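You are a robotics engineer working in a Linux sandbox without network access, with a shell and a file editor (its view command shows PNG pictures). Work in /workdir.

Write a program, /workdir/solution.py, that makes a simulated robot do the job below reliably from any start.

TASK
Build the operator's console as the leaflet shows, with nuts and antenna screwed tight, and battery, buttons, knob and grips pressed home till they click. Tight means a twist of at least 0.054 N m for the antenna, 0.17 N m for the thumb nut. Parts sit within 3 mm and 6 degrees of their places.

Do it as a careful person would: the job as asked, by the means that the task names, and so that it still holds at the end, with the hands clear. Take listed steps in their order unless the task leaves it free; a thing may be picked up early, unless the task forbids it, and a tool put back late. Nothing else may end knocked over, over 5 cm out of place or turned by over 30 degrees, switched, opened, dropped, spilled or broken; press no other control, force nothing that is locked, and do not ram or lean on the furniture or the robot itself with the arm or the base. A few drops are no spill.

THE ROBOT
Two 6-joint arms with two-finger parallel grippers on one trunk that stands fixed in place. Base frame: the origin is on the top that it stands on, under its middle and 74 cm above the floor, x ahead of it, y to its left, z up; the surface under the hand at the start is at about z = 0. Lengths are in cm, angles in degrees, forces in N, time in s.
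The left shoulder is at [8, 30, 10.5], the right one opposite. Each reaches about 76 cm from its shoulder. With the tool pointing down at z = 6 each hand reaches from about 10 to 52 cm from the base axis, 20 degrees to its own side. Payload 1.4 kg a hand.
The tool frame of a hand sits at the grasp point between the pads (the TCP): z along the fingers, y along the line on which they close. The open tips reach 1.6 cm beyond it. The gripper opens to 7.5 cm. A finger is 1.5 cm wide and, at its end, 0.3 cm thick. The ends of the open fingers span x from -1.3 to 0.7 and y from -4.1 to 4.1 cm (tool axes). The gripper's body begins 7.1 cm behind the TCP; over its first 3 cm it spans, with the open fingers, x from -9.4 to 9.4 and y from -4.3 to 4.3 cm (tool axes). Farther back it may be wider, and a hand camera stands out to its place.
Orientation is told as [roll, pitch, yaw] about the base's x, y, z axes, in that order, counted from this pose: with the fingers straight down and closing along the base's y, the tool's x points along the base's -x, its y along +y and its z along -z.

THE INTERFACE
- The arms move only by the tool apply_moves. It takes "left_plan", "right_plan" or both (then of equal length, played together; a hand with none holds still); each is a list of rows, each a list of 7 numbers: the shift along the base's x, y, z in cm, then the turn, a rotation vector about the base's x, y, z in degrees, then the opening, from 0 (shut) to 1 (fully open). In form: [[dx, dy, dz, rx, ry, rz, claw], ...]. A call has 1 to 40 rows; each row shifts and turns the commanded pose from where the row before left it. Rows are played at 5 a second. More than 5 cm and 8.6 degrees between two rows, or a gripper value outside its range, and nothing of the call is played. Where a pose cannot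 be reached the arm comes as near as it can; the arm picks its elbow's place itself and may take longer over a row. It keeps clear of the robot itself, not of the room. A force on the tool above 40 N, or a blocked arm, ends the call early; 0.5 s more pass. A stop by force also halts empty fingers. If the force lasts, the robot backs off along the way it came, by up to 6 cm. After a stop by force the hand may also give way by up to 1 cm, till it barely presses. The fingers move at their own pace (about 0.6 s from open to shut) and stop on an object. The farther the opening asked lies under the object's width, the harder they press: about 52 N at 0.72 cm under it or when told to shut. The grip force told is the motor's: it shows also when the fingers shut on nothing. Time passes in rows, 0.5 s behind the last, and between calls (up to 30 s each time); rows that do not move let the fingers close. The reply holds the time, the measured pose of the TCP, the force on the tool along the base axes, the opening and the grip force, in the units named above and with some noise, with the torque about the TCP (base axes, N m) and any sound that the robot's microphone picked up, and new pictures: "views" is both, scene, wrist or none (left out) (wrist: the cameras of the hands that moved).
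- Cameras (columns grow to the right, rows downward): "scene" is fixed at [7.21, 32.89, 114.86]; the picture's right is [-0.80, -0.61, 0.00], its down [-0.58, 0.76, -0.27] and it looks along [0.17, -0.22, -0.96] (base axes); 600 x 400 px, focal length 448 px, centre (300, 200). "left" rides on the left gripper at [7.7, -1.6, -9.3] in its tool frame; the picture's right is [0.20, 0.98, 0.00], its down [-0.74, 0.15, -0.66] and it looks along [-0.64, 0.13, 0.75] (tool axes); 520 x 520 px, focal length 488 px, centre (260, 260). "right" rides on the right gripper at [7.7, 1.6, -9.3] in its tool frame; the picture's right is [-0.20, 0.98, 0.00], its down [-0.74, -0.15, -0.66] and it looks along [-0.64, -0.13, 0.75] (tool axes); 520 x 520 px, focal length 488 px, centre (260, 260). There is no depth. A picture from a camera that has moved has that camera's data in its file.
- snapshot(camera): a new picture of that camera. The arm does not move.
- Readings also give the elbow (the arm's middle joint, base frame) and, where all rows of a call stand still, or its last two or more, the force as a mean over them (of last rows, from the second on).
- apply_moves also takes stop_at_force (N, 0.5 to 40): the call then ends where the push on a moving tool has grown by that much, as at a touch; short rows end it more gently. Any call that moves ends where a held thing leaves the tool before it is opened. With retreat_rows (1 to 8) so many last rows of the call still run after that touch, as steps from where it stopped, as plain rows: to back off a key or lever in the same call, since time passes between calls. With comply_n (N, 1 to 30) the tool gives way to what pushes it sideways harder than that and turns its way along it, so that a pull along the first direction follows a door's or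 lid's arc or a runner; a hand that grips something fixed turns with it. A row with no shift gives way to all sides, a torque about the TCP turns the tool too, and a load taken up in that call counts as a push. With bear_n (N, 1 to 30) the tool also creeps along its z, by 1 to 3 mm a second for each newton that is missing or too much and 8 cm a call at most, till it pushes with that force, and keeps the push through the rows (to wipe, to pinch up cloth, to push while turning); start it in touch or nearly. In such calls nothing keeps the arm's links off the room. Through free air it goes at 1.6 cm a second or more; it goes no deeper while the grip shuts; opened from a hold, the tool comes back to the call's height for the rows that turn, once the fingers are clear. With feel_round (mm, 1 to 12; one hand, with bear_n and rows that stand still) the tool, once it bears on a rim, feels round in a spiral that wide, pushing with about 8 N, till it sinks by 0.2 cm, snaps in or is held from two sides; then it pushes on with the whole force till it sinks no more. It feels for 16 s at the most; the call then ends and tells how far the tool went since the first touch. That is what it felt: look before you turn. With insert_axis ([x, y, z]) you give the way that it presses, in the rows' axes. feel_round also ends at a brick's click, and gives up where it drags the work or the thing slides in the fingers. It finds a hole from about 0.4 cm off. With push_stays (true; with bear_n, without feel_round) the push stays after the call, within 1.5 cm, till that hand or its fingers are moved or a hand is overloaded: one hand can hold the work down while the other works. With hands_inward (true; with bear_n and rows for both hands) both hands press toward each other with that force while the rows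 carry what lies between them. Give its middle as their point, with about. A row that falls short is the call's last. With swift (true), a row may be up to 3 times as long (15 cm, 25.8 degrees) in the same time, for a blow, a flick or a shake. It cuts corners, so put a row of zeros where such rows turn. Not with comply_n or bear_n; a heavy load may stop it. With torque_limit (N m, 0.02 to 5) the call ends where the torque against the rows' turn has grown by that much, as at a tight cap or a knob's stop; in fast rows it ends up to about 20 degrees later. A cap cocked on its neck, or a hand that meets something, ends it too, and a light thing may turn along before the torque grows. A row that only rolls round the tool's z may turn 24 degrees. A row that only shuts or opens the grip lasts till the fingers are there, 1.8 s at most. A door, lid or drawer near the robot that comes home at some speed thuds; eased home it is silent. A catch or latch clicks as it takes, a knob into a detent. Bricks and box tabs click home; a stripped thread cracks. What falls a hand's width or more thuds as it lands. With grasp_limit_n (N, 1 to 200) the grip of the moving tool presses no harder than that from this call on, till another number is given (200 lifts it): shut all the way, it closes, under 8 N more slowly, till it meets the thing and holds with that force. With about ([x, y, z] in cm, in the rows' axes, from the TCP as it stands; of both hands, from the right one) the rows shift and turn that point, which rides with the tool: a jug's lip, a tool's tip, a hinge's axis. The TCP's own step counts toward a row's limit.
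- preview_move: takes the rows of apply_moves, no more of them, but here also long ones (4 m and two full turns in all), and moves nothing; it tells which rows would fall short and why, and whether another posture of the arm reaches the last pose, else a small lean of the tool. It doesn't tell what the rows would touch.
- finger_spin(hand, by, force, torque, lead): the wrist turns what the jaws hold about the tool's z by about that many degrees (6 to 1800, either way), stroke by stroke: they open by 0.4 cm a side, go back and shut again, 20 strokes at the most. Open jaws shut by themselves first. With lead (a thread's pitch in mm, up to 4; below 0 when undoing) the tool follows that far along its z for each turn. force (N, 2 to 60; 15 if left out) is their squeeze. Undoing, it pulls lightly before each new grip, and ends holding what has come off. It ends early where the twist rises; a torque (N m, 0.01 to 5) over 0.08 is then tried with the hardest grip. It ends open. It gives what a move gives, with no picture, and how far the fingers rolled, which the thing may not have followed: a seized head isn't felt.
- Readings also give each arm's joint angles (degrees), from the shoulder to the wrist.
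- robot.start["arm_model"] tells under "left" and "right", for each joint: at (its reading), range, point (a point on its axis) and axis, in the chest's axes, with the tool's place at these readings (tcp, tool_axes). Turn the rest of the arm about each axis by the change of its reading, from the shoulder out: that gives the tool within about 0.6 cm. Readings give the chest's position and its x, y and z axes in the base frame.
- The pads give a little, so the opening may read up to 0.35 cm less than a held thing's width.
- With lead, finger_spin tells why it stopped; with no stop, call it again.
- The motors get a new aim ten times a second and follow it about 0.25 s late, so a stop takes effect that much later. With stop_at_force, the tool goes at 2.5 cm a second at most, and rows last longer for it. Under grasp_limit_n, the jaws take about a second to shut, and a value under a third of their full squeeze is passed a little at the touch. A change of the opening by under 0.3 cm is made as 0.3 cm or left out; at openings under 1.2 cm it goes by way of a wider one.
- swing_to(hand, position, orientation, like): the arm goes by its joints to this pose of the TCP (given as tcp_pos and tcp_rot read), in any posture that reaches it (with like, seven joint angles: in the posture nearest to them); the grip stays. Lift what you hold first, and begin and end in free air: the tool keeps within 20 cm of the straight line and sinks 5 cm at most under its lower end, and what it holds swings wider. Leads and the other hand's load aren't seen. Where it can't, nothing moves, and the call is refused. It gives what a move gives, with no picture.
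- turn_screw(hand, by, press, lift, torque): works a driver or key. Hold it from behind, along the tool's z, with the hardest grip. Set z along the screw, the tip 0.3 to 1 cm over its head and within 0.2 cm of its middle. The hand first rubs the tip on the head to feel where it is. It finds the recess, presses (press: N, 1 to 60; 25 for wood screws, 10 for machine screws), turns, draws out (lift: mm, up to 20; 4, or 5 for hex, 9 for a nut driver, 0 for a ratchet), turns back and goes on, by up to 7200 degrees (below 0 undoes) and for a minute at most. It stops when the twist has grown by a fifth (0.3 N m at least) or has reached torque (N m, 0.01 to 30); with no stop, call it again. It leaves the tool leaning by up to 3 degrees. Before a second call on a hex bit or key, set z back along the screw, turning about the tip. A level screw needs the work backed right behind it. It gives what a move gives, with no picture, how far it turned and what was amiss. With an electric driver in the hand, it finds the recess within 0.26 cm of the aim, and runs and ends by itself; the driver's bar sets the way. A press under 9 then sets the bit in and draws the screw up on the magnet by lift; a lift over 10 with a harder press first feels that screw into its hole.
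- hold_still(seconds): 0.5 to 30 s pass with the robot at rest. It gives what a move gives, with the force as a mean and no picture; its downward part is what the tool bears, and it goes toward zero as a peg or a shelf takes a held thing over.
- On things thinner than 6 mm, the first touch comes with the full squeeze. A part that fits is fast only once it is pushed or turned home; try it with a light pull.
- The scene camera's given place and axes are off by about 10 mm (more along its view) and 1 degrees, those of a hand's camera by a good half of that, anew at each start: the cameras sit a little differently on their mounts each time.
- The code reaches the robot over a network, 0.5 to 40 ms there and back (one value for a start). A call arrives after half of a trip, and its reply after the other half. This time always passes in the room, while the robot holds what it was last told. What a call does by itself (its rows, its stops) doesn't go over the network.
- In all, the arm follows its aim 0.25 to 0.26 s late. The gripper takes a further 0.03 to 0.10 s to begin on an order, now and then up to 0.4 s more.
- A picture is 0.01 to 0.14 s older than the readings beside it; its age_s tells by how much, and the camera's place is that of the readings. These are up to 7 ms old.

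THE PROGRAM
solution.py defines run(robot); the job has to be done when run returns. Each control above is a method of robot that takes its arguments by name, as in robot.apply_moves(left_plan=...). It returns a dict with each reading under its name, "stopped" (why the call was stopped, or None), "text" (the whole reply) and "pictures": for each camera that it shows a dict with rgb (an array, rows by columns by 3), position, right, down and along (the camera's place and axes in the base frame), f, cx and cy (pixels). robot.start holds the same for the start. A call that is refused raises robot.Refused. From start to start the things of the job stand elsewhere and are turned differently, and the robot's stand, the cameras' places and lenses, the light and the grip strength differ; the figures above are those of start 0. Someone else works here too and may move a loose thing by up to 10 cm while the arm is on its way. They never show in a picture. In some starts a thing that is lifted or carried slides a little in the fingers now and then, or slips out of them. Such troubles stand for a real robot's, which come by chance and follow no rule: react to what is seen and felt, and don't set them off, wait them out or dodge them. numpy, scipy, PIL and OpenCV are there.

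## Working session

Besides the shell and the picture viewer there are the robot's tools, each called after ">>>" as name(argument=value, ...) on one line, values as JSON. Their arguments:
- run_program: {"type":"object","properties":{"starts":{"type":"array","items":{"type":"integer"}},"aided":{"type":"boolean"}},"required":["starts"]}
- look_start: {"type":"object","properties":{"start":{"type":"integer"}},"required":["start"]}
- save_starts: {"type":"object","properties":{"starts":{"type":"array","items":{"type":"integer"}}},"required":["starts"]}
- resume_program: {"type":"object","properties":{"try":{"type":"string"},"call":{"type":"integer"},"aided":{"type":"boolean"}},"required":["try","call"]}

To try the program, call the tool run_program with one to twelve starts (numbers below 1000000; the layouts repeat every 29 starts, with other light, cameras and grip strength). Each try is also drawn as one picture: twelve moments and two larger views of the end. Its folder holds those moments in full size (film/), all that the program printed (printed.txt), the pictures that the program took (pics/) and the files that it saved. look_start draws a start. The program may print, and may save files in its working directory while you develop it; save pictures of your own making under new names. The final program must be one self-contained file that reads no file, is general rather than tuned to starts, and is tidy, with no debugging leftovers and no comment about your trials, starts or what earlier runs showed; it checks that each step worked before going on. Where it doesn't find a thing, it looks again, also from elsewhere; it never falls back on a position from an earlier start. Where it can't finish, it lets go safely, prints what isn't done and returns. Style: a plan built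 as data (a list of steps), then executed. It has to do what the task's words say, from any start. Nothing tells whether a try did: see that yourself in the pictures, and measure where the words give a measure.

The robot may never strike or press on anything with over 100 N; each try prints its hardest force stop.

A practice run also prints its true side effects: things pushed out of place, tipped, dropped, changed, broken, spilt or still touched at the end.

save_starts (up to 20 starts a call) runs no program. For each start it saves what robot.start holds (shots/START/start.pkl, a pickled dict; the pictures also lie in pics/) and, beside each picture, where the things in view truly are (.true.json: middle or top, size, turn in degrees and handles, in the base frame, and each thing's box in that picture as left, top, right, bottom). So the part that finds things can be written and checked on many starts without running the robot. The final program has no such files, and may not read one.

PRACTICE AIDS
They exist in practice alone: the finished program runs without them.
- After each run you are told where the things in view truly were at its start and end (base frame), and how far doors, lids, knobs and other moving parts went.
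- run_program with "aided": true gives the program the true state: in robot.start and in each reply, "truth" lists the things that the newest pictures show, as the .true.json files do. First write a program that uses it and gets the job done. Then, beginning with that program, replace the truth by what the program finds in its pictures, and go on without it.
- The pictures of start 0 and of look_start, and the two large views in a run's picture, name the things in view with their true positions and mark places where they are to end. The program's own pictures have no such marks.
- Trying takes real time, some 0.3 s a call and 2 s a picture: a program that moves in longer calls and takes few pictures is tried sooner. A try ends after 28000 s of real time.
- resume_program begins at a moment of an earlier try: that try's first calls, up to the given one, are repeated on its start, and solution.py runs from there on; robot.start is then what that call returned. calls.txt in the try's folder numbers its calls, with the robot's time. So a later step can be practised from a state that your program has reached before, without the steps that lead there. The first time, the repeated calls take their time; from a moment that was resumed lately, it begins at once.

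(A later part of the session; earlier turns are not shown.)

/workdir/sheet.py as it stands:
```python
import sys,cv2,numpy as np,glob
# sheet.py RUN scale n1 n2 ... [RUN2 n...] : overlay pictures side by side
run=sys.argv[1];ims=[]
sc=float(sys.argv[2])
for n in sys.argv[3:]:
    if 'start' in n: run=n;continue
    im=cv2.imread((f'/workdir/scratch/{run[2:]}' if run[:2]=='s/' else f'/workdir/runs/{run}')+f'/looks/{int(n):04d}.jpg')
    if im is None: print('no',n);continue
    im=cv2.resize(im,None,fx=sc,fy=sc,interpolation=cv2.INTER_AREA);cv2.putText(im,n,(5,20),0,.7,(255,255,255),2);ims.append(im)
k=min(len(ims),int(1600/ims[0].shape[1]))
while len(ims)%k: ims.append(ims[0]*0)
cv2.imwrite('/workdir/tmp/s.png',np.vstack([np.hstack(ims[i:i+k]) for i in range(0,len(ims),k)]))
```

```bash
cd /workdir; cat src/f_hand.py
```

```text
NOTCH = 6.0


class Trouble(Exception):
    """Something did not go as planned; the step is taken up again from what is seen."""


class Unreachable(Trouble):
    """The robot has not gone all the way, to keep clear of itself."""


class Astray(Trouble):
    """The camera of this arm has not seen the console where it should be."""


class Arm:
    """One arm. Postures are angles of its links, as they would read without the play of the gears."""

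    def __init__(self, robot, world, name):
        self.robot, self.world, self.name = robot, world, name
        self.side = 1 if name == "left" else -1
        self.chain = Chain(robot.start["arm_model"][name], np.array(robot.start["chest position"]))
        self.slots = np.arange(len(ARM_DOUBT)) + (name == "right") * len(ARM_DOUBT)
        self.gains, self.mounted = [(0.87, 0.94, 1.03)], False
        self.other = self.pinching = self.held = self.hold = self.width = self.felt = self.link = None
        self.lag, self.claw, self.clicked, self.oriented = np.zeros((2, 6)), 1.0, False, False
        self.read(robot.start)
        self.aim, self.sent = self.q.copy(), self.chain.place(self.q)

    def read(self, reply):
        axes = Rotation.from_euler("xyz", reply[self.name + "_tcp_rot"], degrees=True).as_matrix() @ DOWN
        angles = np.array(reply[self.name + "_joint angles"])[JOINTS]
        self.q = self.chain.solve(pose(reply[self.name + "_tcp_pos"], axes), angles)[0]
        self.link = self.q if self.link is None else np.clip(self.link, self.q - PLAY, self.q + PLAY)
        self.opening, self.reply = reply[self.name + "_opening"], reply
        self.clicked |= any(sound in str(reply.get("heard")) for sound in ("snap", "click"))
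        return reply

    def error(self, q):
        state = self.world.state[self.slots]
        return state[OFFSETS] + state[SLACK] + SAG * self.chain.weight(q)

    def true(self, q):
        return q + self.error(q)

    def stand(self):
        return nudge(self.world.state[self.slots[STAND]])

    def mount(self):
        return MOUNTS[self.name] @ nudge(self.world.state[self.slots[MOUNT]])

    def tool(self, q=None):
        return self.stand() @ self.chain.place(self.true(self.link if q is None else q))

    def camera(self):
        return self.tool() @ self.mount()

    def grip(self):
        """The pose of what the hand holds, in the tool's frame."""
        return self.mount() @ pose(self.felt) @ self.hold

    def posture(self, goal, near=None):
        """The postures that bring the tool to the goals, and how far they stay from the joints' limits."""
        goal = inv(self.stand()) @ goal
        if near is None:
            away = goal[..., :2, 3] - self.chain.pivots[0, :2]
            near = np.tile([0.0, 15, 85, 65, 90, 0], away.shape[:-1] + (1,))
            near[..., 0] = -self.side * np.degrees(np.arctan2(away[..., 1], away[..., 0]))
            near[..., 5] = wrap(self.side * np.degrees(np.arctan2(-goal[..., 0, 1], goal[..., 1, 1])) + near[..., 0])
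        q, miss = self.chain.solve(goal, near)
        q = wrap(q - self.error(q))
        return q, np.where(miss < 0.02, self.chain.margin(q), -10)

    def play(self, aims, **options):
        """Commands these joint angles, one for each row or more where they lie too far apart."""
        ends = np.array([self.aim, *aims, *[aims[-1]] * ("views" in options)])
        counts = np.ceil(1.08 * strides(self.chain.place(ends))).clip(1).astype(int)
        aims = np.vstack([ends[:1], *(np.linspace(a, b, count + 1)[1:] for a, b, count in zip(ends, ends[1:], counts))])
        for first in range(1, len(aims), 40):
            rows, sent = rows_of(self.sent, self.chain.place(aims[first:first + 40]), self.claw)
            reply = self.read(self.robot.apply_moves(**{self.name + "_plan": rows}, **options))
            self.aim, self.sent = aims[first + len(rows) - 1], sent
            if reply["stopped"]:
                self.swing(self.q)
                self.other.swing(self.other.aim)
                raise Trouble(reply["stopped"])
            if "out of reach" in reply["text"]:
                note("STOPPED", [v for k, v in reply.items() if "out of reach" in k])  #dbg
                self.swing(aims[max(np.abs(aims - self.q).max(1).argmin() - 2, 0)])
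                raise Unreachable("the arm cannot get there")
        return reply

    def lead(self, q, way):
        """How far the command has to lead a link that is to move this way."""
        return way * (self.chain.drag(q) + PLAY + np.where(way > 0, self.lag[0], self.lag[1]))

    def move(self, path, pace=0.8, free=True, **options):
        """Moves through postures at a share of full speed, easing in and out so that the soft joints do not swing."""
        path = np.array([self.link, *path])
        fine = np.vstack([path[:1], *(np.linspace(a, b, 9)[1:] for a, b in zip(path, path[1:]))])
        lengths = np.maximum(strides(self.chain.place(fine)), np.abs(np.diff(fine[:, :3], axis=0)).max(1) / 9)
        marks = np.r_[0, np.cumsum(lengths + 1e-6)]
        speeds = np.convolve(np.ones(int(np.ceil(marks[-1] / pace))), np.ones(4 if free else 2))
        rows = np.array([np.interp(marks[-1] * speeds.cumsum() / speeds.sum(), marks, joint) for joint in fine.T]).T
        return self.follow(rows, free, **options)

    def follow(self, rows, free=True, **options):
        """Plays one posture a row. Joints that are to stay are left to their friction."""
        lifts = [self.load(row, PAD, -self.held.kind.weight if self.held else 0) for row in rows]
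        aims, link, turned, offset, way = [], self.link, self.link, self.aim - self.link - lifts[0], np.zeros(6)
        for row in rows:
            moving = np.abs(row - link) > 0.06
            turned = np.where(moving & (np.sign(row - link) != way), link, turned)
            way, link = np.where(moving, np.sign(row - link), way), np.where(moving, row, link)
            aims.append(row + np.where(way == 0, 0.7 * offset, self.lead(row, way)))
        self.link = turned
        reply = self.play(np.add(aims, lifts), **options)
        if free and np.abs(link - self.link).max() > 3:
            note("DRIFT", link - self.link)  #dbg
            reply = self.swing(self.aim)
            if np.abs(link - self.link).max() > 5:
                self.swing(self.q)
                raise Unreachable("the arm does not follow")
        late = way * (link - self.link) * (np.abs(link - turned) > 0.45)
        note("    late", late, "way", way.astype(int))  #dbg
        if free:
            self.lag = np.clip(self.lag + 0.25 * np.clip(late, -0.6, 0.6) * [way > 0, way < 0], -0.8, 0.8)
        return reply

    def height(self, point, q=None):
        return carry(self.tool(q), point)[2]

    def level(self):
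        """The height of the held part's underside."""
        return self.height(self.grip()[:3, 3])

    def ascent(self, q, point):
        """The joints' turns that raise a point of the tool by a centimetre: the shoulder's alone, unless it is near."""
        motions = self.chain.motions(self.true(q), point)
        share = np.clip((0.85 + unit(motions[1, :3])[2]) / 0.15, 0, 1)
        way = -(1 - share) * np.eye(6)[1] / norm(motions[1, :3]) + share * np.linalg.solve(motions.T, np.eye(6)[2])
        return way / (way @ motions[:, 2])

    def lowered(self, q, point, height):
        """The posture in which a point of the tool has been brought to this height."""
        for _ in range(4):
            q = q + np.clip(height - self.height(point, q), -3, 3) * self.ascent(q, point)
        return q

    def miss(self, goal, point, lever):
        """By how much, across and in yaw at the end of a lever, lowering the shoulder would miss the goal."""
        tool = self.tool(self.lowered(self.link, point, carry(goal, point)[2]))
        yaw = turn_of(goal[:3, :3] @ tool[:3, :3].T)[2]
        return np.r_[(carry(goal, point) - carry(tool, point))[:2], np.radians(yaw) * lever]

    def trim(self, goal, point, lever, tolerance):
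        """Takes out a small miss with the wrist. A joint cannot creep, so for a short step it backs off first."""
        joints = [3, 4, 5] if lever else [3, 4]
        for _ in range(4):
            miss = self.miss(goal, point, lever)
            note("   trim", miss * 10)  #dbg
            if norm(miss) < tolerance:
                return
            motions = self.chain.motions(self.true(self.link), point)
            motions -= motions[:, 2:3] * (self.ascent(self.link, point) @ motions)
            effects = (motions[joints][:, [0, 1, 5]] * [1, 1, np.radians(lever)]).T
            step = np.zeros(6)
            step[joints] = np.linalg.lstsq(effects, miss, rcond=0.03)[0].clip(-3, 3)
            sizes = np.abs(step[joints]) * np.linalg.norm(effects, axis=0)
            step[joints] *= sizes >= min(0.55 * tolerance, sizes.max())
            run = np.sign(step) * np.maximum(np.abs(step), 0.8)
            self.follow([self.link + step - share * run for share in (1, 1, 0.5, 0.15, 0)])

    def load(self, q, point, force):
        """How far the joints have to be commanded beyond a posture to bear down with a force."""
        return self.chain.torques(self.true(q), carry(self.chain.place(self.true(q)), point), -force * UP) / STIFFNESS

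    def sink(self, point, height, force=0.0, **options):
        """Brings a point of the tool to a height with the shoulder alone, ready to bear on what it meets."""
        landing = self.lowered(self.link, point, height)
        landing[1] += self.load(landing, point, force)[1]
        count = int(abs(self.height(point) - self.height(point, landing)) / 0.3) + 2
        return self.follow(np.linspace(self.link, landing, count + 1)[1:], not force, **options)

    def settle(self, point, height, **options):
        """Lowers a point of the tool to a height in free air, again where the shoulder stuck or overshot."""
        aim = height
        for tries in (4, 3, 2, 1, 0):
            reply = self.sink(point, aim, **options)
            error = self.height(point) - height
            note("   settle", error)  #dbg
            if abs(error) < (0.18 if tries else 0.4):
                return reply
            aim = np.clip(aim - 0.6 * error, height - 0.6, height + 0.6)
            if error < 0:
                self.sink(point, height + 1)
        raise Trouble("the hand does not get down")

    def push(self, depth, force, upright=False):
        """Takes the held part straight down by depth, setting it upright if asked, and bears on it ever harder."""
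        part = pose(-depth * UP) @ self.tool() @ self.grip()
        q = self.posture((pose(part[:3, 3], yaw=yaw_of(part)) if upright else part) @ inv(self.grip()), self.link)[0]
        load = self.load(q, self.grip()[:3, 3], force)
        load += np.clip(q - self.link + load, -1, 1) * self.chain.drag(q)
        if depth > 0.5:
            self.follow(np.linspace(self.link, q, int(depth / 0.35) + 3)[1:], False)
        return self.play(np.linspace(self.aim, q + load, int(force / 6) + 3)[1:])

    def wiggle(self, lever):
        """Rubs the held part round in growing circles, bearing on as before; tells whether it has dropped in.

        A long part swings about its two ends in turn, which lie at the length of lever from its middle.
        """
        centre, start, phases = self.aim, self.tool() @ self.grip(), np.linspace(0, 2 * np.pi, 15)[1:]
        turns = np.linalg.inv(self.chain.motions(centre, self.grip()[:3, 3]))
        for count in range(11):
            x, y = (0.45 + 0.08 * count) * np.array([np.sin(phases), np.cos(phases)])
            yaws = (-1) ** count * np.degrees(y / lever) if lever > 4 else 0 * y
            self.play(centre + np.c_[np.c_[x, y] @ start[:2, :2].T, np.zeros((len(y), 3)), yaws] @ turns)
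            shift = (self.tool() @ self.grip() - start)[:3, 3]
            note("   wiggle", count, shift)  #dbg
            if shift[2] < -0.25 or norm(shift[:2]) > 0.5:
                break
        self.play([centre])
        return shift[2] < -0.25

    def orbit(self, tool, axis, way):
        """The postures of a tool that turns one way about an upright axis, as far as it can."""
        yaws = way * np.arange(0, 241, NOTCH)
        near = self.link + self.side * np.outer(yaws, np.eye(6)[5])
        postures, margins = self.posture(np.array([pose(axis, yaw=yaw) @ pose(-axis) @ tool for yaw in yaws]), near)
        usable = ((margins[1:] > 3) | (np.diff(margins) > 0)) & (np.abs(np.diff(postures, axis=0)).max(1) < 2 * NOTCH)
        return postures[:1 + np.append(usable, False).argmin()]

    def relax(self, **options):
        return self.play(np.linspace(self.aim, self.q, 4)[1:], **options)

    def swing(self, q):
        """Commands a posture outright, which makes the commanded pose known again after a stop."""
        frame = self.chain.place(q)
        angles = Rotation.from_matrix(frame[:3, :3] @ DOWN).as_euler("xyz", degrees=True)
        try:
            self.read(self.robot.swing_to(hand=self.name, position=frame[:3, 3].tolist(), orientation=angles.tolist(),
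                                          like=np.insert(q, 2, 0).tolist()))
        except self.robot.Refused as refusal:
            note("REFUSED", refusal)  #dbg
            q = self.q
        self.aim, self.sent = q, self.chain.place(q)
        return {**self.reply, "pictures": {}}

    def spread(self, opening):
        self.claw, self.pinching = float(np.clip(opening / WIDEST, 0, 1)), None
        return self.play([self.aim], grasp_limit_n=200)

    def pinch(self, thing):
        self.claw, self.pinching = 0.0, thing
        self.play([self.aim], grasp_limit_n=7 if thing.kind.soft else 200)
        if thing.kind.soft:
            self.play([self.aim] * 3)


def rows_of(frame, goals, claw):
    """The rows from a pose through the goals, in hundredths as the robot takes them, and the pose that they lead to."""
    rows = []
    for goal in goals:
        row = np.r_[goal[:3, 3] - frame[:3, 3], turn_of(goal[:3, :3] @ frame[:3, :3].T)].round(2) + 0.0
        frame = pose(frame[:3, 3] + row[:3], turn(row[3:]) @ frame[:3, :3])
        rows.append([*row.tolist(), float(min(claw, 1))])
    return rows, frame


def strides(frames):
    """The steps between poses, in units of the longest row."""
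    shifts = np.linalg.norm(np.diff(frames[:, :3, 3], axis=0), axis=1)
    turns = np.degrees(np.arccos(np.clip(((frames[1:, :3, :3] * frames[:-1, :3, :3]).sum((1, 2)) - 1) / 2, -1, 1)))
    return np.maximum(shifts / 5, turns / 8.6)
```

```bash
cd /workdir; awk '/^\[599 /{f=1} /^\[616 /{f=0} f' runs/044_start101/notes.txt | grep "track" | cut -c1-200 | head -70; python sheet.py 044_start101 0.7 601 613 624 647
```

```text
[599 1055s]   track face panel 0.00 edges 0.85 like 0.81 surprise 1.98 share 0.53 bare 0.00 [-0.01  0.07 -0.03] True
[599 1055s]   track thumb nut 0.00 edges 0.80 like 0.69 surprise 4.44 share 1.00 bare 0.00 [-0.08 -0.13  0.1 ] True
[599 1055s]   track circuit board 0.00 edges 0.92 like 0.62 surprise 0.66 share 0.03 bare 0.00 [-0.04  0.   -0.04] True
[599 1055s]   track joystick module 0.00 edges 0.87 like 0.43 surprise 1.49 share 0.16 bare 0.02 [-0.06 -0.   -0.05] True
[599 1055s]   track joystick module 0.00 edges 0.00 like 0.06 surprise 0.00 share 0.02 bare 0.00 [0. 0. 0.] False
[601 1057s]   track face panel 0.00 edges 0.87 like 0.82 surprise 0.42 share 0.54 bare 0.00 [-0.03 -0.01 -0.01] True
[601 1057s]   track thumb nut 0.00 edges 0.79 like 0.72 surprise 1.73 share 1.00 bare 0.00 [-0.03 -0.02  0.07] True
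[601 1057s]   track circuit board 0.00 edges 0.93 like 0.59 surprise 0.70 share 0.04 bare 0.00 [-0.03  0.   -0.03] True
[601 1057s]   track joystick module 0.00 edges 0.83 like 0.43 surprise 0.10 share 0.09 bare 0.00 [-0.    0.01  0.  ] True
[603 1060s]   track face panel 0.00 edges 0.86 like 0.82 surprise 0.78 share 0.55 bare 0.00 [ 0.    0.02 -0.03] True
[603 1060s]   track thumb nut 0.00 edges 0.76 like 0.70 surprise 1.31 share 1.00 bare 0.00 [-0.03 -0.03  0.07] True
[603 1060s]   track case 0.00 edges 0.00 like 0.83 surprise 0.00 share 0.02 bare 0.00 [0. 0. 0.] False
[603 1060s]   track case 0.70 edges 0.69 like 0.91 surprise 1.77 share 0.02 bare 0.00 [ 0.51 -0.63  0.03] True
[603 1060s]   track circuit board 0.00 edges 0.22 like 0.20 surprise 0.11 share 0.02 bare 0.00 [ 0.01 -0.01 -0.  ] False
[603 1060s]   track joystick module 0.00 edges 0.41 like 0.42 surprise 6.94 share 0.09 bare 0.00 [-0.16  0.33  0.  ] False
[605 1062s]   track face panel 0.00 edges 0.23 like 0.75 surprise 24.85 share 0.50 bare 0.00 [-0.28  0.4   0.04] False
[605 1062s]   track thumb nut 0.00 edges 0.07 like 0.34 surprise 1.82 share 1.00 bare 0.00 [ 0.08 -0.08  0.01] False
[605 1062s]   track circuit board 0.00 edges 0.24 like 0.21 surprise 0.21 share 0.02 bare 0.00 [ 0.01 -0.03  0.01] False
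[605 1062s]   track joystick module 0.00 edges 0.84 like 0.41 surprise 22.84 share 0.10 bare 0.00 [-0.3   0.67 -0.  ] True
[610 1069s]   track face panel 0.00 edges 0.21 like 0.75 surprise 4.10 share 0.58 bare 0.00 [-0.07  0.08  0.05] False
[610 1069s]   track thumb nut 0.00 edges 0.06 like 0.32 surprise 0.22 share 1.00 bare 0.00 [-0.02  0.03  0.  ] False
[610 1069s]   track circuit board 0.00 edges 0.35 like 0.58 surprise 8.74 share 0.03 bare 0.00 [-0.02  0.19 -0.03] False
[610 1069s]   track joystick module 0.00 edges 0.84 like 0.42 surprise 1.68 share 0.08 bare 0.00 [-0.02  0.09  0.  ] True
[613 1073s]   track face panel 0.00 edges 0.25 like 0.77 surprise 7.39 share 0.52 bare 0.00 [-0.14  0.13  0.  ] False
[613 1073s]   track thumb nut 0.00 edges 0.06 like 0.33 surprise 0.14 share 1.00 bare 0.00 [-0.03 -0.01  0.03] False
[613 1073s]   track circuit board 0.00 edges 0.39 like 0.58 surprise 7.42 share 0.03 bare 0.00 [-0.1   0.16 -0.01] False
[613 1073s]   track joystick module 0.00 edges 0.72 like 0.46 surprise 0.54 share 0.07 bare 0.00 [-0.01  0.05  0.  ] True
[615 1076s]   track face panel 0.00 edges 0.23 like 0.76 surprise 5.98 share 0.52 bare 0.00 [-0.05  0.13  0.04] False
[615 1076s]   track thumb nut 0.00 edges 0.09 like 0.47 surprise 10.04 share 1.00 bare 0.00 [ 0.26 -0.13  0.02] False
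[615 1076s]   track circuit board 0.00 edges 0.41 like 0.52 surprise 8.95 share 0.03 bare 0.00 [-0.1   0.18 -0.01] False
[615 1076s]   track joystick module 0.00 edges 0.85 like 0.41 surprise 0.71 share 0.05 bare 0.00 [0.   0.06 0.  ] True
```

View /workdir/tmp/s.png

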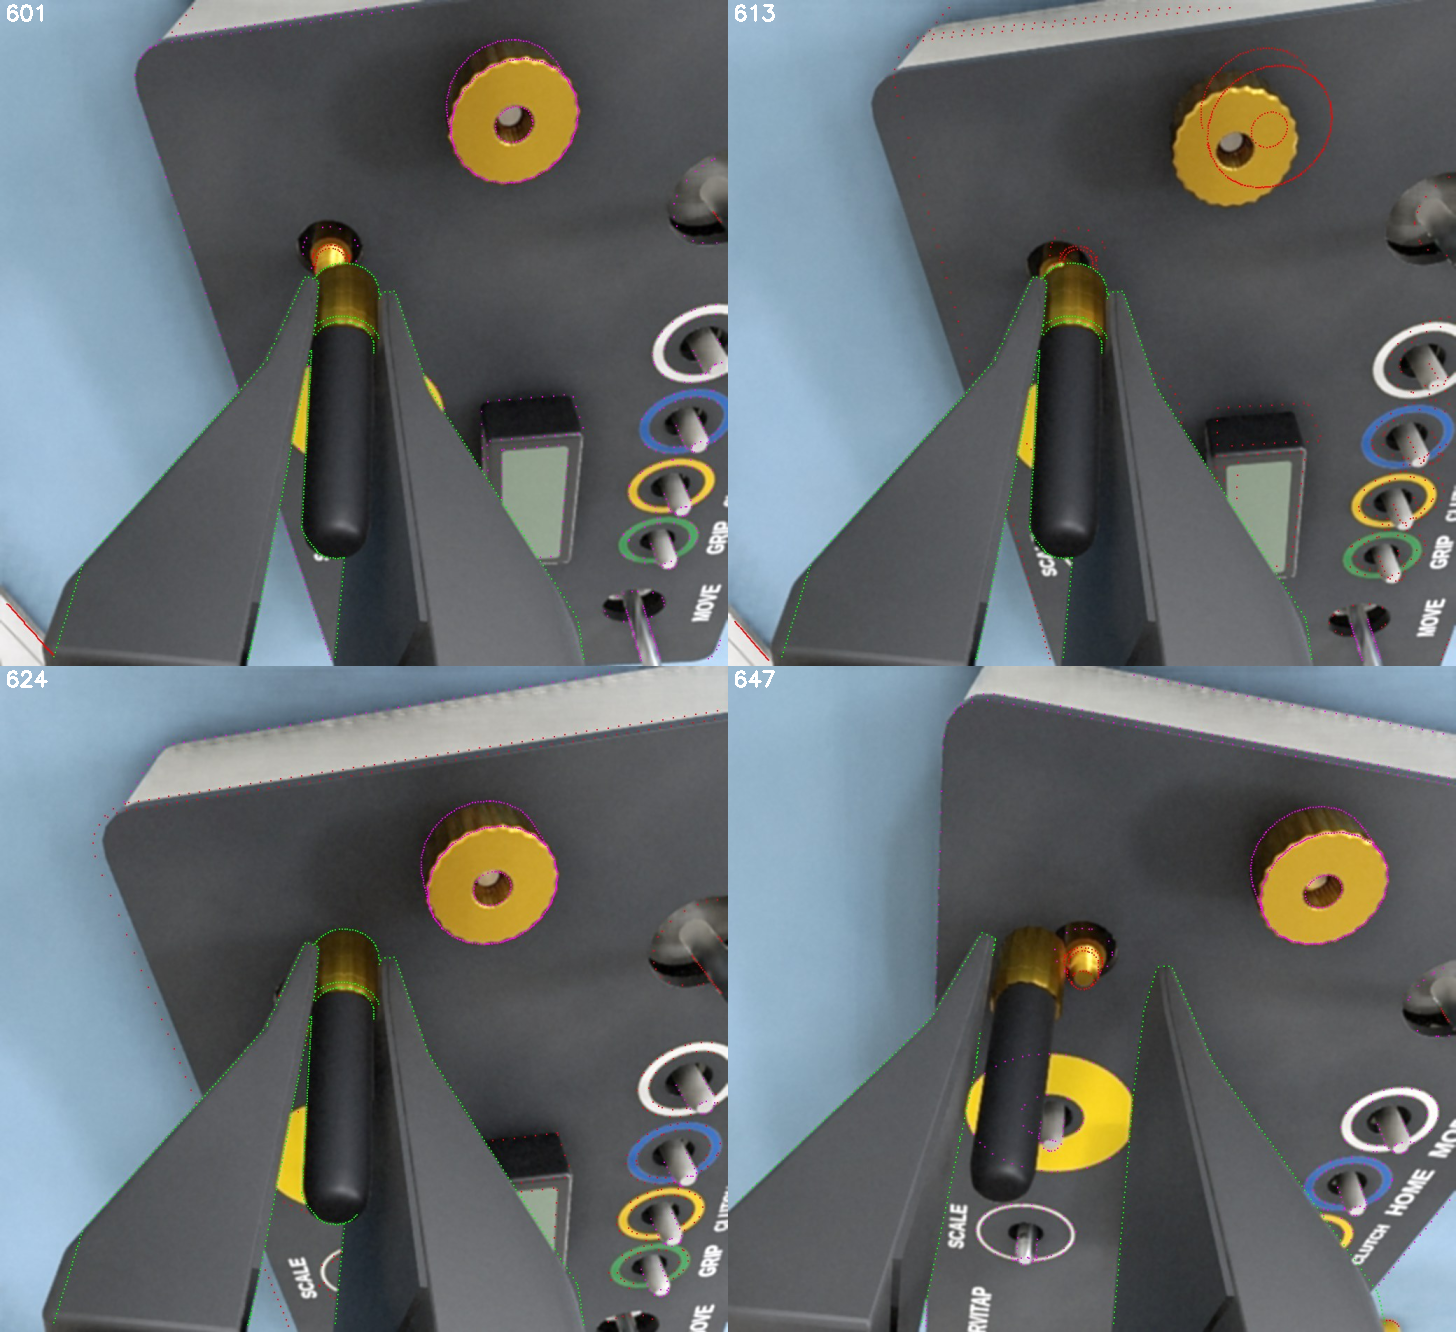

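```bash
cd /workdir; cat src/e_world.py
```

```text
# ----------------------------------------------------------------------------------------------
# The world: one Kalman filter holds the errors of both arms and the places of all things
# ----------------------------------------------------------------------------------------------

OFFSETS, SLACK, MOUNT, STAND = (np.arange(6) + 6 * part for part in range(4))
ARM_DOUBT = np.r_[[2, 2, 2, 2.5, 2.5, 3], [0.08, 0.04, 0.05, 0.08, 0.08, 0.1],
                  [0.45, 0.45, 0.8, 0.5, 0.5, 0.5], [0.25, 0.25, 0.5, 0.5, 0.8, 0.1]]
FLAT, PERCH, YAWS = [0, 1, 5], [2, 3, 4], range(0, 360, 18)
VAGUE = np.diag([0.5, 0.5, 0.5, 3, 3, 3])


class Thing:
    """Its place is x, y and yaw on the table or, once fitted, in the case; rest is its pose on that place.

    Its perch tells how that place is raised and tilted, which it can be where the thing has fallen onto others.
    A small thing counts as tumbled from when something went wrong with it until it is seen to stand upright.
    """

    def __init__(self, kind, slots):
        self.kind, self.slots, self.perch = kind, slots[:3], slots[3:]
        self.rest, self.parent, self.step, self.known = np.eye(4), None, None, False
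        self.failures, self.tumbled = [], False

    def upset(self):
        self.tumbled = len(self.kind.rests) > 1


def perch_doubt(shape, rest):
    return np.array([0.25 + shape.size / 20, 6, 6]) * (shape.bottom(rest) > 0.1)


class World:
    def __init__(self):
        kinds = [kind for kind in KINDS.values() for _ in range(kind.count)]
        first = 2 * len(ARM_DOUBT)
        self.things = [Thing(kind, first + 6 * number + np.arange(6)) for number, kind in enumerate(kinds)]
        self.case, self.leaflet, self.hints = *self.things[:2], {name: [] for name in KINDS}
        self.cov = np.diag(np.r_[ARM_DOUBT, ARM_DOUBT, np.ones(6 * len(kinds))] ** 2)
        self.state = np.zeros(len(self.cov))

    def forget(self, slots, values, spreads):
        self.cov[slots, :] = self.cov[:, slots] = 0
        self.state[slots], self.cov[slots, slots] = values, np.square(spreads)

    def loosen(self, slots, spreads):
        self.cov[slots, slots] += np.square(spreads)

    def put(self, thing, place, spreads=(3, 3, 20), rest=None, parent=None):
        thing.rest, thing.parent, thing.known = np.eye(4) if rest is None else rest, parent, True
        thing.failures = []
        self.forget(thing.slots, place, spreads)
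        self.forget(thing.perch, 0, 0 if parent else perch_doubt(thing.kind.shape, thing.rest))

    def lose(self, thing, near):
        """A thing is not where it was thought to be; the search for it will begin near that place."""
        thing.known, thing.parent, thing.step = False, None, None
        thing.upset()
        self.hints[thing.kind.name].append((2.0, near))

    def ground(self, thing):
        (x, y, yaw), perch = self.state[thing.slots], self.state[thing.perch]
        return (self.ground(thing.parent) if thing.parent else np.eye(4)) @ nudge([x, y, *perch, 0]) @ pose(yaw=yaw)

    def frame(self, thing):
        return self.ground(thing) @ thing.rest

    def loose(self, name, known=True):
        return [thing for thing in self.things if thing.kind.name == name and thing.known == known and not thing.parent]

    def place_leaflet(self, glimpses):
        """Stands the leaflet, facing the robot, where it meets most glimpses of paper and fewest of the bare table."""
        eyes, rays, votes = map(np.concatenate, zip(*glimpses))
        places = []
        for ground in (pose([x, 0, 0], yaw=yaw) for x in np.arange(42, 70, 0.5) for yaw in range(-104, -75, 2)):
            starts, ways = carry(inv(ground @ EASEL), eyes), rays @ (ground @ EASEL)[:3, :3]
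            along, up, _ = (starts - ways * starts[:, 2:] / np.minimum(ways[:, 2:], -1e-6)).T
            weights = votes * (up > 0) * (up < SHEET[1]) * (starts[:, 2] > 0)
            sums = np.convolve(np.histogram(along, np.arange(-70, 71), weights=weights)[0], np.ones(SHEET[0]), "same")
            places.append((sums.max(), ground @ pose([sums.argmax() - 70, 0, 0])))
        ground = max(places, key=lambda place: place[0])[1]
        self.put(self.leaflet, [*ground[:2, 3], yaw_of(ground)], (1, 1, 2))

    def slopes(self, arm, frame, thing=None):
        """How the pose of a frame, as the arm's camera sees it, changes with each entry of the state."""
        slopes = np.zeros((6, len(self.state)))
        _, pivots, axes = arm.chain.links(arm.true(arm.link))
        local = inv(frame) @ arm.stand()
        axes = axes @ local[:3, :3].T
        joints = np.c_[np.radians(np.cross(carry(local, pivots), axes)), axes].T
        slopes[:, arm.slots] = -np.c_[joints, joints, transfer(frame, arm.camera()), transfer(frame, arm.stand())]
        while thing:
            about = self.ground(thing) @ pose(yaw=-self.state[thing.slots[2]])
            slopes[:, np.r_[thing.slots, thing.perch]] = transfer(frame, about)[:, FLAT + PERCH]
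            thing = thing.parent
        return slopes

    def learn(self, slopes, doubt, step, gained):
        """Takes in a fit that began with this doubt and moved its pose by step."""
        link = self.cov @ slopes.T
        self.state += link @ np.linalg.solve(doubt, step)
        self.cov -= link @ np.linalg.solve(np.eye(6) + gained @ doubt, gained) @ link.T
        self.cov = (self.cov + self.cov.T) / 2


def model_doubt(shape, frame, lying):
    """What a fit cannot tell, because a shape is never quite the thing: mostly its distance and its tilt."""
    ray, swings = carry(inv(frame), [0, 0, 0]) - shape.middle, transfer(np.eye(4), pose(shape.middle))[:, 3:]
    doubt = np.diag(np.r_[[0.012] * 3, [0.06 + 1.5 / shape.size] * 3] ** 2) + swings @ swings.T * 25 * lying
    doubt[:3, :3] += np.outer(ray, ray) * (0.002 + 0.025 / shape.size) ** 2
    return doubt


class Match:
    """A shape fitted to a picture: from a guess with the given doubt, or from the likeliest of some starts.

    Glints hide some edges of a part that lies, so the bar is lower for that.
    """

    def __init__(self, picture, shape, guess, doubt, others, starts=()):
        lying = shape.size < 10 and guess[:3, 2] @ picture.up < 0.8
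        self.doubt, self.bar = doubt + model_doubt(shape, guess, lying), 0.72 if lying else 1.0
        ray = carry(guess, shape.middle) @ guess[:3, :3]
        blur = picture.focal / max(norm(ray), 8) * np.sqrt(np.linalg.eigvalsh(doubt[:3, :3])[-1])
        deep = 3 * np.sqrt(unit(ray) @ doubt[:3, :3] @ unit(ray))
        slid, fits = [slide(picture, shape, start, 10, deep, others) for start in starts], []
        if not starts and blur > 2.5:
            count = round(np.sqrt(doubt[5, 5]) / 2.5) if shape.size > 15 else 0
            slid = [slide(picture, shape, guess @ pose(yaw=4 * turns), 3 * blur, deep, others)
                    for turns in range(-count, count + 1)]
        for start, _ in sorted(slid, key=lambda result: -result[1])[:3] + [(guess, 0)] * (not starts):
            if all(result[1] < 0.65 for result in fits):
                fits.append(fit(picture, shape, guess, self.doubt, others, start))
        self.frame, self.edges, self.gained = max(fits, key=lambda result: result[1])
        self.step = step_of(inv(guess) @ self.frame)
        self.surprise = float(self.step @ np.linalg.solve(self.doubt, self.step))
        self.sight = Sight(picture, shape, self.frame, others)
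        self.merit = self.edges * self.sight.likeness * np.exp(-self.surprise / 60)
        near = norm(carry(self.frame, shape.middle) - carry(guess, shape.middle)) < 0.9
        self.good = (self.edges > 0.5 * self.bar and self.sight.likeness > 0.15 and self.surprise < 30
                     and (near or self.merit > 0.3))

    def convinces(self, kind, alone=0.4):
        """Whether the fit is good enough for a thing that was not expected there, with this share of table round it."""
        if not self.good or self.merit < 0.38 * self.bar or self.sight.likeness < 0.4:
            return False
        if kind.shape.size > 10:
            return self.sight.area > 10000 and self.sight.share > 0.35 * kind.vague
        return self.edges > 0.58 * self.bar and self.sight.share > 0.7 and self.sight.alone >= alone


class Look:
    """Brings the world up to date with one picture of a hand's camera."""

    def __init__(self, world, arm, data):
        self.world, self.arm, self.seen, self.holding = world, arm, {}, False
        self.picture = picture = Picture(data, arm.gains)
        picture.up = arm.camera()[2, :3]
        world.forget(arm.slots[SLACK], 0, ARM_DOUBT[SLACK])
        world.loosen(arm.slots[OFFSETS], [0.02] * 6)
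        world.loosen(world.case.slots, [0.02, 0.02, 0.05])
        hand = fingers(arm.opening)
        if not arm.mounted:
            self.find_fingers(hand)
        picture.hand = [(hand, inv(arm.mount()))]
        if arm.held:
            self.holding = self.follow_held()
            picture.hand.append((arm.held.kind.pinched(arm.opening), arm.hold))

    def body(self, thing):
        shape = thing.kind.pinched(self.arm.opening) if thing is self.arm.pinching else thing.kind.shape
        return shape, inv(self.arm.camera()) @ self.world.frame(thing)

    def around(self, shape, frame, things):
        """Those of the things that overlap a shape in the picture."""
        box = self.picture.frames(shape, frame)
        bodies = [self.body(thing) for thing in things if thing.known and box]
        boxes = [self.picture.frames(*body) for body in bodies]
        return [body for body, other in zip(bodies, boxes)
                if other and (other[0] < box[1] + 10).all() and (other[1] > box[0] - 10).all()]

    def scene(self, thing):
        body = self.body(thing)
        return *body, self.around(*body, [other for other in self.world.things if other is not thing])

    def find_fingers(self, hand):
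        """Where the fingers appear tells how the camera sits on the hand."""
        slopes = np.zeros((6, len(self.world.state)))
        slopes[:, self.arm.slots[MOUNT]] = -transfer(np.eye(4), self.arm.mount())
        match = Match(self.picture, hand, inv(self.arm.mount()), slopes @ self.world.cov @ slopes.T, [])
        note("fingers", self.arm.name, match.edges, match.surprise, match.step)  #dbg
        if match.edges > 0.62 and match.surprise < 30:
            self.world.learn(slopes, match.doubt, match.step, match.gained)
            self.arm.mounted = True

    def taken(self, thing):
        """The pose, in the camera's frame, of a thing that the fingers have shut on and may have tipped a little."""
        if self.track(thing, 0.15):
            return self.body(thing)[1]
        shape, frame, others = self.scene(thing)
        about = transfer(frame, inv(self.arm.mount()) @ pose(PAD))
        level, tipped = (Match(self.picture, shape, frame, about * np.square(spreads) @ about.T, others)
                         for spreads in ([0.15, 0.15, 0.1, 0.5, 0.5, 2], [0.15, 0.15, 0.1, 5, 3, 3]))
        match = tipped if tipped.edges > max(level.edges + 0.08, 0.6 * tipped.bar) else level
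        note("  taken", level.edges, tipped.edges, match.sight.likeness, match.surprise, match.step)  #dbg
        return match.frame if match.edges > 0.43 * match.bar and match.surprise < 20 else None

    def follow_held(self):
        """Checks that the part is still in the fingers, and takes note where it has slid in them."""
        arm = self.arm
        shape = arm.held.kind.pinched(arm.opening)
        others = self.around(shape, arm.hold, self.world.things)
        about = transfer(arm.grip(), pose(PAD))
        match = None
        for scale in (1, 4):
            doubt = about @ np.diag((scale * np.array([0.03, 0.02, 0.08, 0.3, 2.0, 0.3])) ** 2) @ about.T
            wider = Match(self.picture, shape, arm.hold, doubt, others)
            note("  held", scale, "edges", wider.edges, "like", wider.sight.likeness, "surprise", wider.surprise, wider.step)  #dbg
            if not match or (wider.edges > match.edges + 0.12 and wider.surprise < 30):
                match = wider
            if match.edges > 0.75:
                break
        if match.edges < 0.42 or abs(arm.opening - arm.width) > 0.6:
            pad = inv(arm.grip()) @ pose(PAD)
            swings = [pad @ pose(axes=turn([0, lean, 0])) @ inv(pad) for lean in range(-21, 22, 7)]
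            starts = [arm.hold @ swing @ pose(-drop * UP) for swing in swings for drop in np.arange(0, 3.6, 0.5)]
            doubt = about @ np.diag(np.square([0.7, 0.1, 0.7, 2, 10, 4])) @ about.T + np.diag(np.eye(6)[2] * 2)
            wider = Match(self.picture, shape, arm.hold, doubt, others, starts)
            note("  held wide edges", wider.edges, "like", wider.sight.likeness, "surprise", wider.surprise, wider.step)  #dbg
            if wider.edges > max(0.5, match.edges + 0.15) and wider.merit > 0.2:
                match = wider
        corners = [self.picture.project(carry(frame, shape.corners)) for frame in (arm.hold, match.frame)]
        drift = np.linalg.norm(corners[0] - corners[1], axis=1)[self.picture.inside(corners[0])].mean()
        if match.edges > 0.5:
            drift > 2.2 and note("SLID", shape.size, drift, match.step)  #dbg
            arm.hold, arm.width = match.frame if drift > 2.2 else arm.hold, arm.opening
        return match.edges > 0.15 and arm.opening > 0.25 and abs(arm.opening - arm.width) < 0.6

    def track(self, thing, shift=0.0, starts=()):
        """Fits a known thing where it should be, or within shift of that; forgets it where it has gone."""
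        world = self.world
        shape, frame, others = self.scene(thing)
        sight, mark = Sight(self.picture, shape, frame, others), thing.parent and shape.size > 8
        least = 0 if mark else 0.3 if shift else 0.5
        if sight.area < 200 or (sight.share < least and sight.area < 5000) or norm(frame[:3, 3]) > 65:
            return False
        slopes = world.slopes(self.arm, world.frame(thing), thing)
        slots = np.r_[(world.case if mark else thing).slots, self.arm.slots[SLACK]]
        spreads = np.r_[shift, shift, min(10, 60 / shape.size) * shift, [0 if self.seen else min(shift, 0.5)] * 6]
        leeway = np.c_[slopes[:, slots] * spreads, VAGUE * thing.kind.vague]
        match = Match(self.picture, shape, frame, slopes @ world.cov @ slopes.T + leeway @ leeway.T, others, starts)
        match.good |= thing is self.arm.pinching and match.edges > 0.55 and match.surprise < 50
        note("  track", thing.kind.name, shift, "edges", match.edges, "like", match.sight.likeness, "surprise", match.surprise, "share", sight.share, "bare", sight.bare, match.step[:3], match.good)  #dbg
        if match.good:
            world.loosen(slots, spreads)
            world.learn(slopes, match.doubt, match.step, match.gained)
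            self.seen[thing] = match
            self.arm.oriented |= bool(mark) or thing is world.case
        elif not shift and (not thing.parent or mark and match.edges > 0.5):
            return self.track(thing, 0.3 if mark else 0.7)
        elif sight.bare > 0.6 and not thing.parent and thing is not world.case:
            thing.known = False
        return match.good

    def gauge(self, thing):
        """Fits a part that may not be down on its seat."""
        shape, frame, others = self.scene(thing)
        slopes = self.world.slopes(self.arm, self.world.frame(thing), thing)
        doubt = slopes @ self.world.cov @ slopes.T + np.diag(np.square([0, 0, 0.3, 2, 2, 0]))
        match = Match(self.picture, shape, frame, doubt, others)
        note("GAUGE", thing.kind.name, "edges", match.edges, "like", match.sight.likeness, "surprise", match.surprise, "share", match.sight.share, match.step)  #dbg
        return match

    def track_all(self):
        """Tracks what is in view, first the parts of the console that show most."""
        things = [thing for thing in self.world.things
                  if thing.known and thing is not self.world.leaflet and self.picture.frames(*self.body(thing))]
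        for thing in sorted(things, key=lambda one: -Sight(self.picture, *self.scene(one)).area * (not one.kind.vague)):
            self.track(thing)

    def on_table(self, pixels, height):
        camera = self.arm.camera()
        rays = self.picture.rays(pixels) @ camera[:3, :3].T
        return camera[:3, 3] + rays * (height - camera[2, 3]) / np.minimum(rays[..., 2:], -0.05)

    def glimpses(self):
        """Lines of sight, each with a vote: for paper, or against it where the table shows."""
        picture, camera = self.picture, self.arm.camera()
        paper = (likeness(picture.smooth[::12, ::12], PAPER) > 0.4) & ~picture.bare[::12, ::12]
        votes = (paper - 2.0 * picture.bare[::12, ::12]) * (1 - picture.cover(picture.hand)[::12, ::12])
        rays = picture.rays(12 * np.argwhere(votes)[:, ::-1]) @ camera[:3, :3].T
        return np.broadcast_to(camera[:3, 3], rays.shape), rays, votes[votes != 0]

    def height_doubt(self):
        slopes = self.world.slopes(self.arm, pose(self.on_table(self.picture.centre, 0)))[2]
        return np.sqrt(slopes @ self.world.cov @ slopes)

    def place_of(self, frame, rest):
        """The place on the table that a pose in the camera's frame stands for."""
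        ground = frame @ inv(rest)
        return [*self.on_table(self.picture.project(ground[:3, 3]), 0)[:2], yaw_of(self.arm.camera() @ ground)]

    def blobs(self, mask, things):
        """The patches of a mask that are neither hand, leaflet nor one of the things, largest first, with outlines."""
        picture, leaflet = self.picture, self.world.leaflet
        taken = picture.cover([*picture.hand, *map(self.body, [*things, *[leaflet] * leaflet.known])])
        taken = cv2.dilate(taken, np.ones((9, 9), np.uint8)) > 0
        mask = cv2.morphologyEx((mask & ~taken).astype(np.uint8), cv2.MORPH_OPEN, np.ones((3, 3), np.uint8))
        free = cv2.erode((~taken).astype(np.uint8), np.ones((5, 5), np.uint8), borderValue=0) > 0
        count, labels, stats, _ = cv2.connectedComponentsWithStats(mask)
        for number in sorted(range(1, count), key=lambda number: -stats[number, 4]):
            if stats[number, 4] > 120:
                blob = (labels == number).astype(np.uint8)
                outline = max(cv2.findContours(blob, cv2.RETR_EXTERNAL, cv2.CHAIN_APPROX_NONE)[0], key=len)[:, 0]
                yield np.argwhere(blob)[:, ::-1], outline, free[outline[:, 1], outline[:, 0]]

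    def guesses(self, kind, rests, pixels, outline, free):
        """The poses, in the camera's frame, in which a thing in one of these rests could have made the patch."""
        shape, whole, perch = kind.shape, free.mean() > 0.9 and len(rests) == 1, perch_doubt(kind.shape, rests[0])[0]
        deep, under = 2.5 * self.height_doubt() + perch, self.seen if perch else ()
        chords = np.roll(self.on_table(outline, 1), -8, 0) - self.on_table(outline, 1)
        square = np.degrees(np.angle(((chords[:, 0] + 1j * chords[:, 1]) ** 4)[free & np.roll(free, -8)].sum())) / 4
        yaws = square + np.arange(0, kind.period or 1, 90)
        yaws = np.r_[yaws - 22, yaws, yaws + 22] if kind.period and shape.size < 16 else yaws
        for rest, yaw in product(rests, YAWS if len(rests) > 1 and shape.size < 10 else yaws):
            spot = self.on_table(pixels.mean(0), 0.7 * carry(rest, shape.middle)[2] + 0.3 * shape.bottom(rest))
            frame = inv(self.arm.camera()) @ pose([*spot[:2], 0], yaw=yaw) @ rest
            area = Sight(self.picture, shape, frame).area
            if (0.3 if whole else 0.2) * area < len(pixels) < 2.2 * area:
                reach = shape.size * (0.18 if whole else 0.32) * self.picture.focal / norm(frame[:3, 3])
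                yield *slide(self.picture, shape, frame, reach, deep, self.around(shape, frame, under)), rest

    def try_out(self, kind, place, rest, others):
        """Fits a kind of thing in a rest, close to a place on the table."""
        ground = pose([*place[:2], 0], yaw=place[2])
        slopes = self.world.slopes(self.arm, ground @ rest)
        spreads = [0.5, 0.5, *perch_doubt(kind.shape, rest), min(12, 80 / kind.shape.size)]
        leeway = transfer(ground @ rest, ground @ pose(UP * kind.shape.bottom(rest))) * spreads
        doubt = slopes @ self.world.cov @ slopes.T + leeway @ leeway.T + VAGUE ** 2 * kind.vague
        frame = inv(self.arm.camera()) @ ground @ rest
        return Match(self.picture, kind.shape, frame, doubt, self.around(kind.shape, frame, others), [frame])

    def identify(self, kind, rests, pixels, outline, free):
        """The best fits of a kind to a patch, or to what the patch has of its colours, each with its rest."""
        every = len(pixels) // 1500 + 1
        colours = self.picture.smooth[pixels[::every, 1], pixels[::every, 0]]
        similar = np.repeat(likeness(colours[:, None], 0.85 * kind.palette).max(1) > 0.4, every)[:len(pixels)]
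        pixels = pixels if similar.mean() > 0.55 else pixels[similar]
        guesses = self.guesses(kind, rests, pixels, outline, free) if len(pixels) >= 120 else []
        for frame, _, rest in sorted(guesses, key=lambda guess: -guess[1])[:8 if len(rests) > 1 else 3]:
            yield self.try_out(kind, self.place_of(frame, rest), rest, self.seen), rest

    def attitudes(self, thing):
        """Each way in which a thing might stand or lie where it is: how well it fits, its place and its rest."""
        others, spot = [other for other in self.world.things if other is not thing], self.world.state[thing.slots[:2]]
        for rest, yaw in product(pose(UP * thing.kind.shape.bottom(thing.rest)) @ thing.kind.rests, YAWS):
            match = self.try_out(thing.kind, [*spot, yaw], rest, others)
            edges = Edges(self.picture, thing.kind.shape, match.frame)
            score = match.merit * match.edges * np.sqrt(edges.trust @ np.minimum(edges.strength, 80))
            yield score, self.place_of(match.frame, rest), rest

    def seek(self, thing):
        """Looks for a thing that has come to rest on others, where its colours show in place of theirs."""
        picture, kind, camera, found = self.picture, thing.kind, self.arm.camera(), []
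        grid = 4 * np.indices(picture.size // 4).T.reshape(-1, 2) + 1.5
        depth, colour, shade, _ = picture.cast([self.body(other) for other in self.seen], grid)
        floors = np.nan_to_num(camera[2, 3] + depth * (picture.rays(grid) @ camera[2, :3]), posinf=0, neginf=0)
        maps = cv2.resize(np.c_[colour * shade, floors].reshape(*picture.size[::-1] // 4, 4), picture.size)
        similar = likeness(picture.smooth[..., None, :], 0.85 * kind.palette).max(-1)
        odd = (similar > likeness(picture.smooth, maps[..., :3]) + 0.1) & (similar > 0.3) & ~picture.bare
        for blob in self.blobs(odd, [other for other in self.seen if other.kind.shape.size < 10]):
            floor = np.quantile(maps[blob[0][:, 1], blob[0][:, 0], 3], 0.25)
            rests = pose(UP * floor) @ kind.rests
            if kind.shape.size > 10:
                rests = [kind.shape.resting(turn([*tilt, 0]), floor + 0.5) for tilt in product((0, -12, 12), repeat=2)]
            found += self.identify(kind, rests, *blob) if floor > 0.1 or kind.shape.size > 10 else []
        note(" SEEK", kind.name, [f"{m.merit:.2f} {m.edges:.2f} {m.sight.likeness:.2f} {m.sight.share:.2f} t{tilt_of(r):.0f} {(camera @ m.frame)[:3, 3].round(1)}" for m, r in sorted(found, key=lambda e: -e[0].merit)[:2]])  #dbg
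        match, rest = max(found, key=lambda entry: entry[0].merit, default=(None, None))
        if match and match.convinces(kind, 0):
            self.world.put(thing, self.place_of(match.frame, rest), (10, 10, 60), rest)
            self.track(thing, starts=[match.frame])

    def discover(self):
        """Finds out what the patches are that nothing accounts for."""
        tried = set()
        while blob := next((one for one in self.blobs(~self.picture.bare, self.seen) if len(one[0]) not in tried), None):
            tried.add(len(blob[0]))
            spot = self.on_table(blob[0].mean(0), 0)
            if norm(spot - self.arm.camera()[:3, 3]) < 60 and spot[0] < 66:
                self.explain(blob)

    def explain(self, blob):
        world, found, spot = self.world, [], self.on_table(blob[0].mean(0), 0)[:2]
        for kind in KINDS.values():
            missing = [thing for thing in world.things if thing.kind is kind and thing not in self.seen
                       and not thing.parent and thing not in (self.arm.held, world.leaflet)]
            if missing:
                tumbled = any(thing.tumbled and thing.known * norm(world.state[thing.slots[:2]] - spot) < 10
                              for thing in missing)
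                found += [(match.merit * (1.35 if tumbled else 1), match, rest, missing)
                          for match, rest in self.identify(kind, kind.rests[:None if tumbled else 1], *blob)]
        note(" blob", len(blob[0]), self.on_table(blob[0].mean(0), 0)[:2], [(e[3][0].kind.name, f'{e[1].merit:.2f} {e[1].edges:.2f} {e[1].sight.share:.2f}') for e in sorted(found, key=lambda e: -e[0])[:3]])  #dbg
        if not found:
            return
        odds, match, rest, missing = max(found, key=lambda entry: entry[0])
        kind, place = missing[0].kind, self.place_of(match.frame, rest)
        rival = max((entry[0] for entry in found if entry[3][0].kind is not kind), default=0)
        ways = {one: norm(world.state[one.slots[:2]] - place[:2]) if one.known else 3 for one in missing}
        thing = min(ways, key=ways.get)
        grazed = kind.shape.size < 10 and unit(match.frame[:3, 3]) @ self.picture.up > -0.65
        if match.convinces(kind) and odds > max(1.25 * rival, 0.55 * (ways[thing] > 13)) and not grazed:
            note(" FOUND", thing.kind.name, np.array(place), thing.known and world.state[thing.slots])  #dbg
            world.put(thing, place, (10, 10, 60), rest)
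            thing.tumbled |= tilt_of(rest) > 1
            self.track(thing, starts=[match.frame])
        elif match.merit > 0.15:
            world.hints[kind.name].append((match.merit * (0.3 + match.sight.share), place))
```

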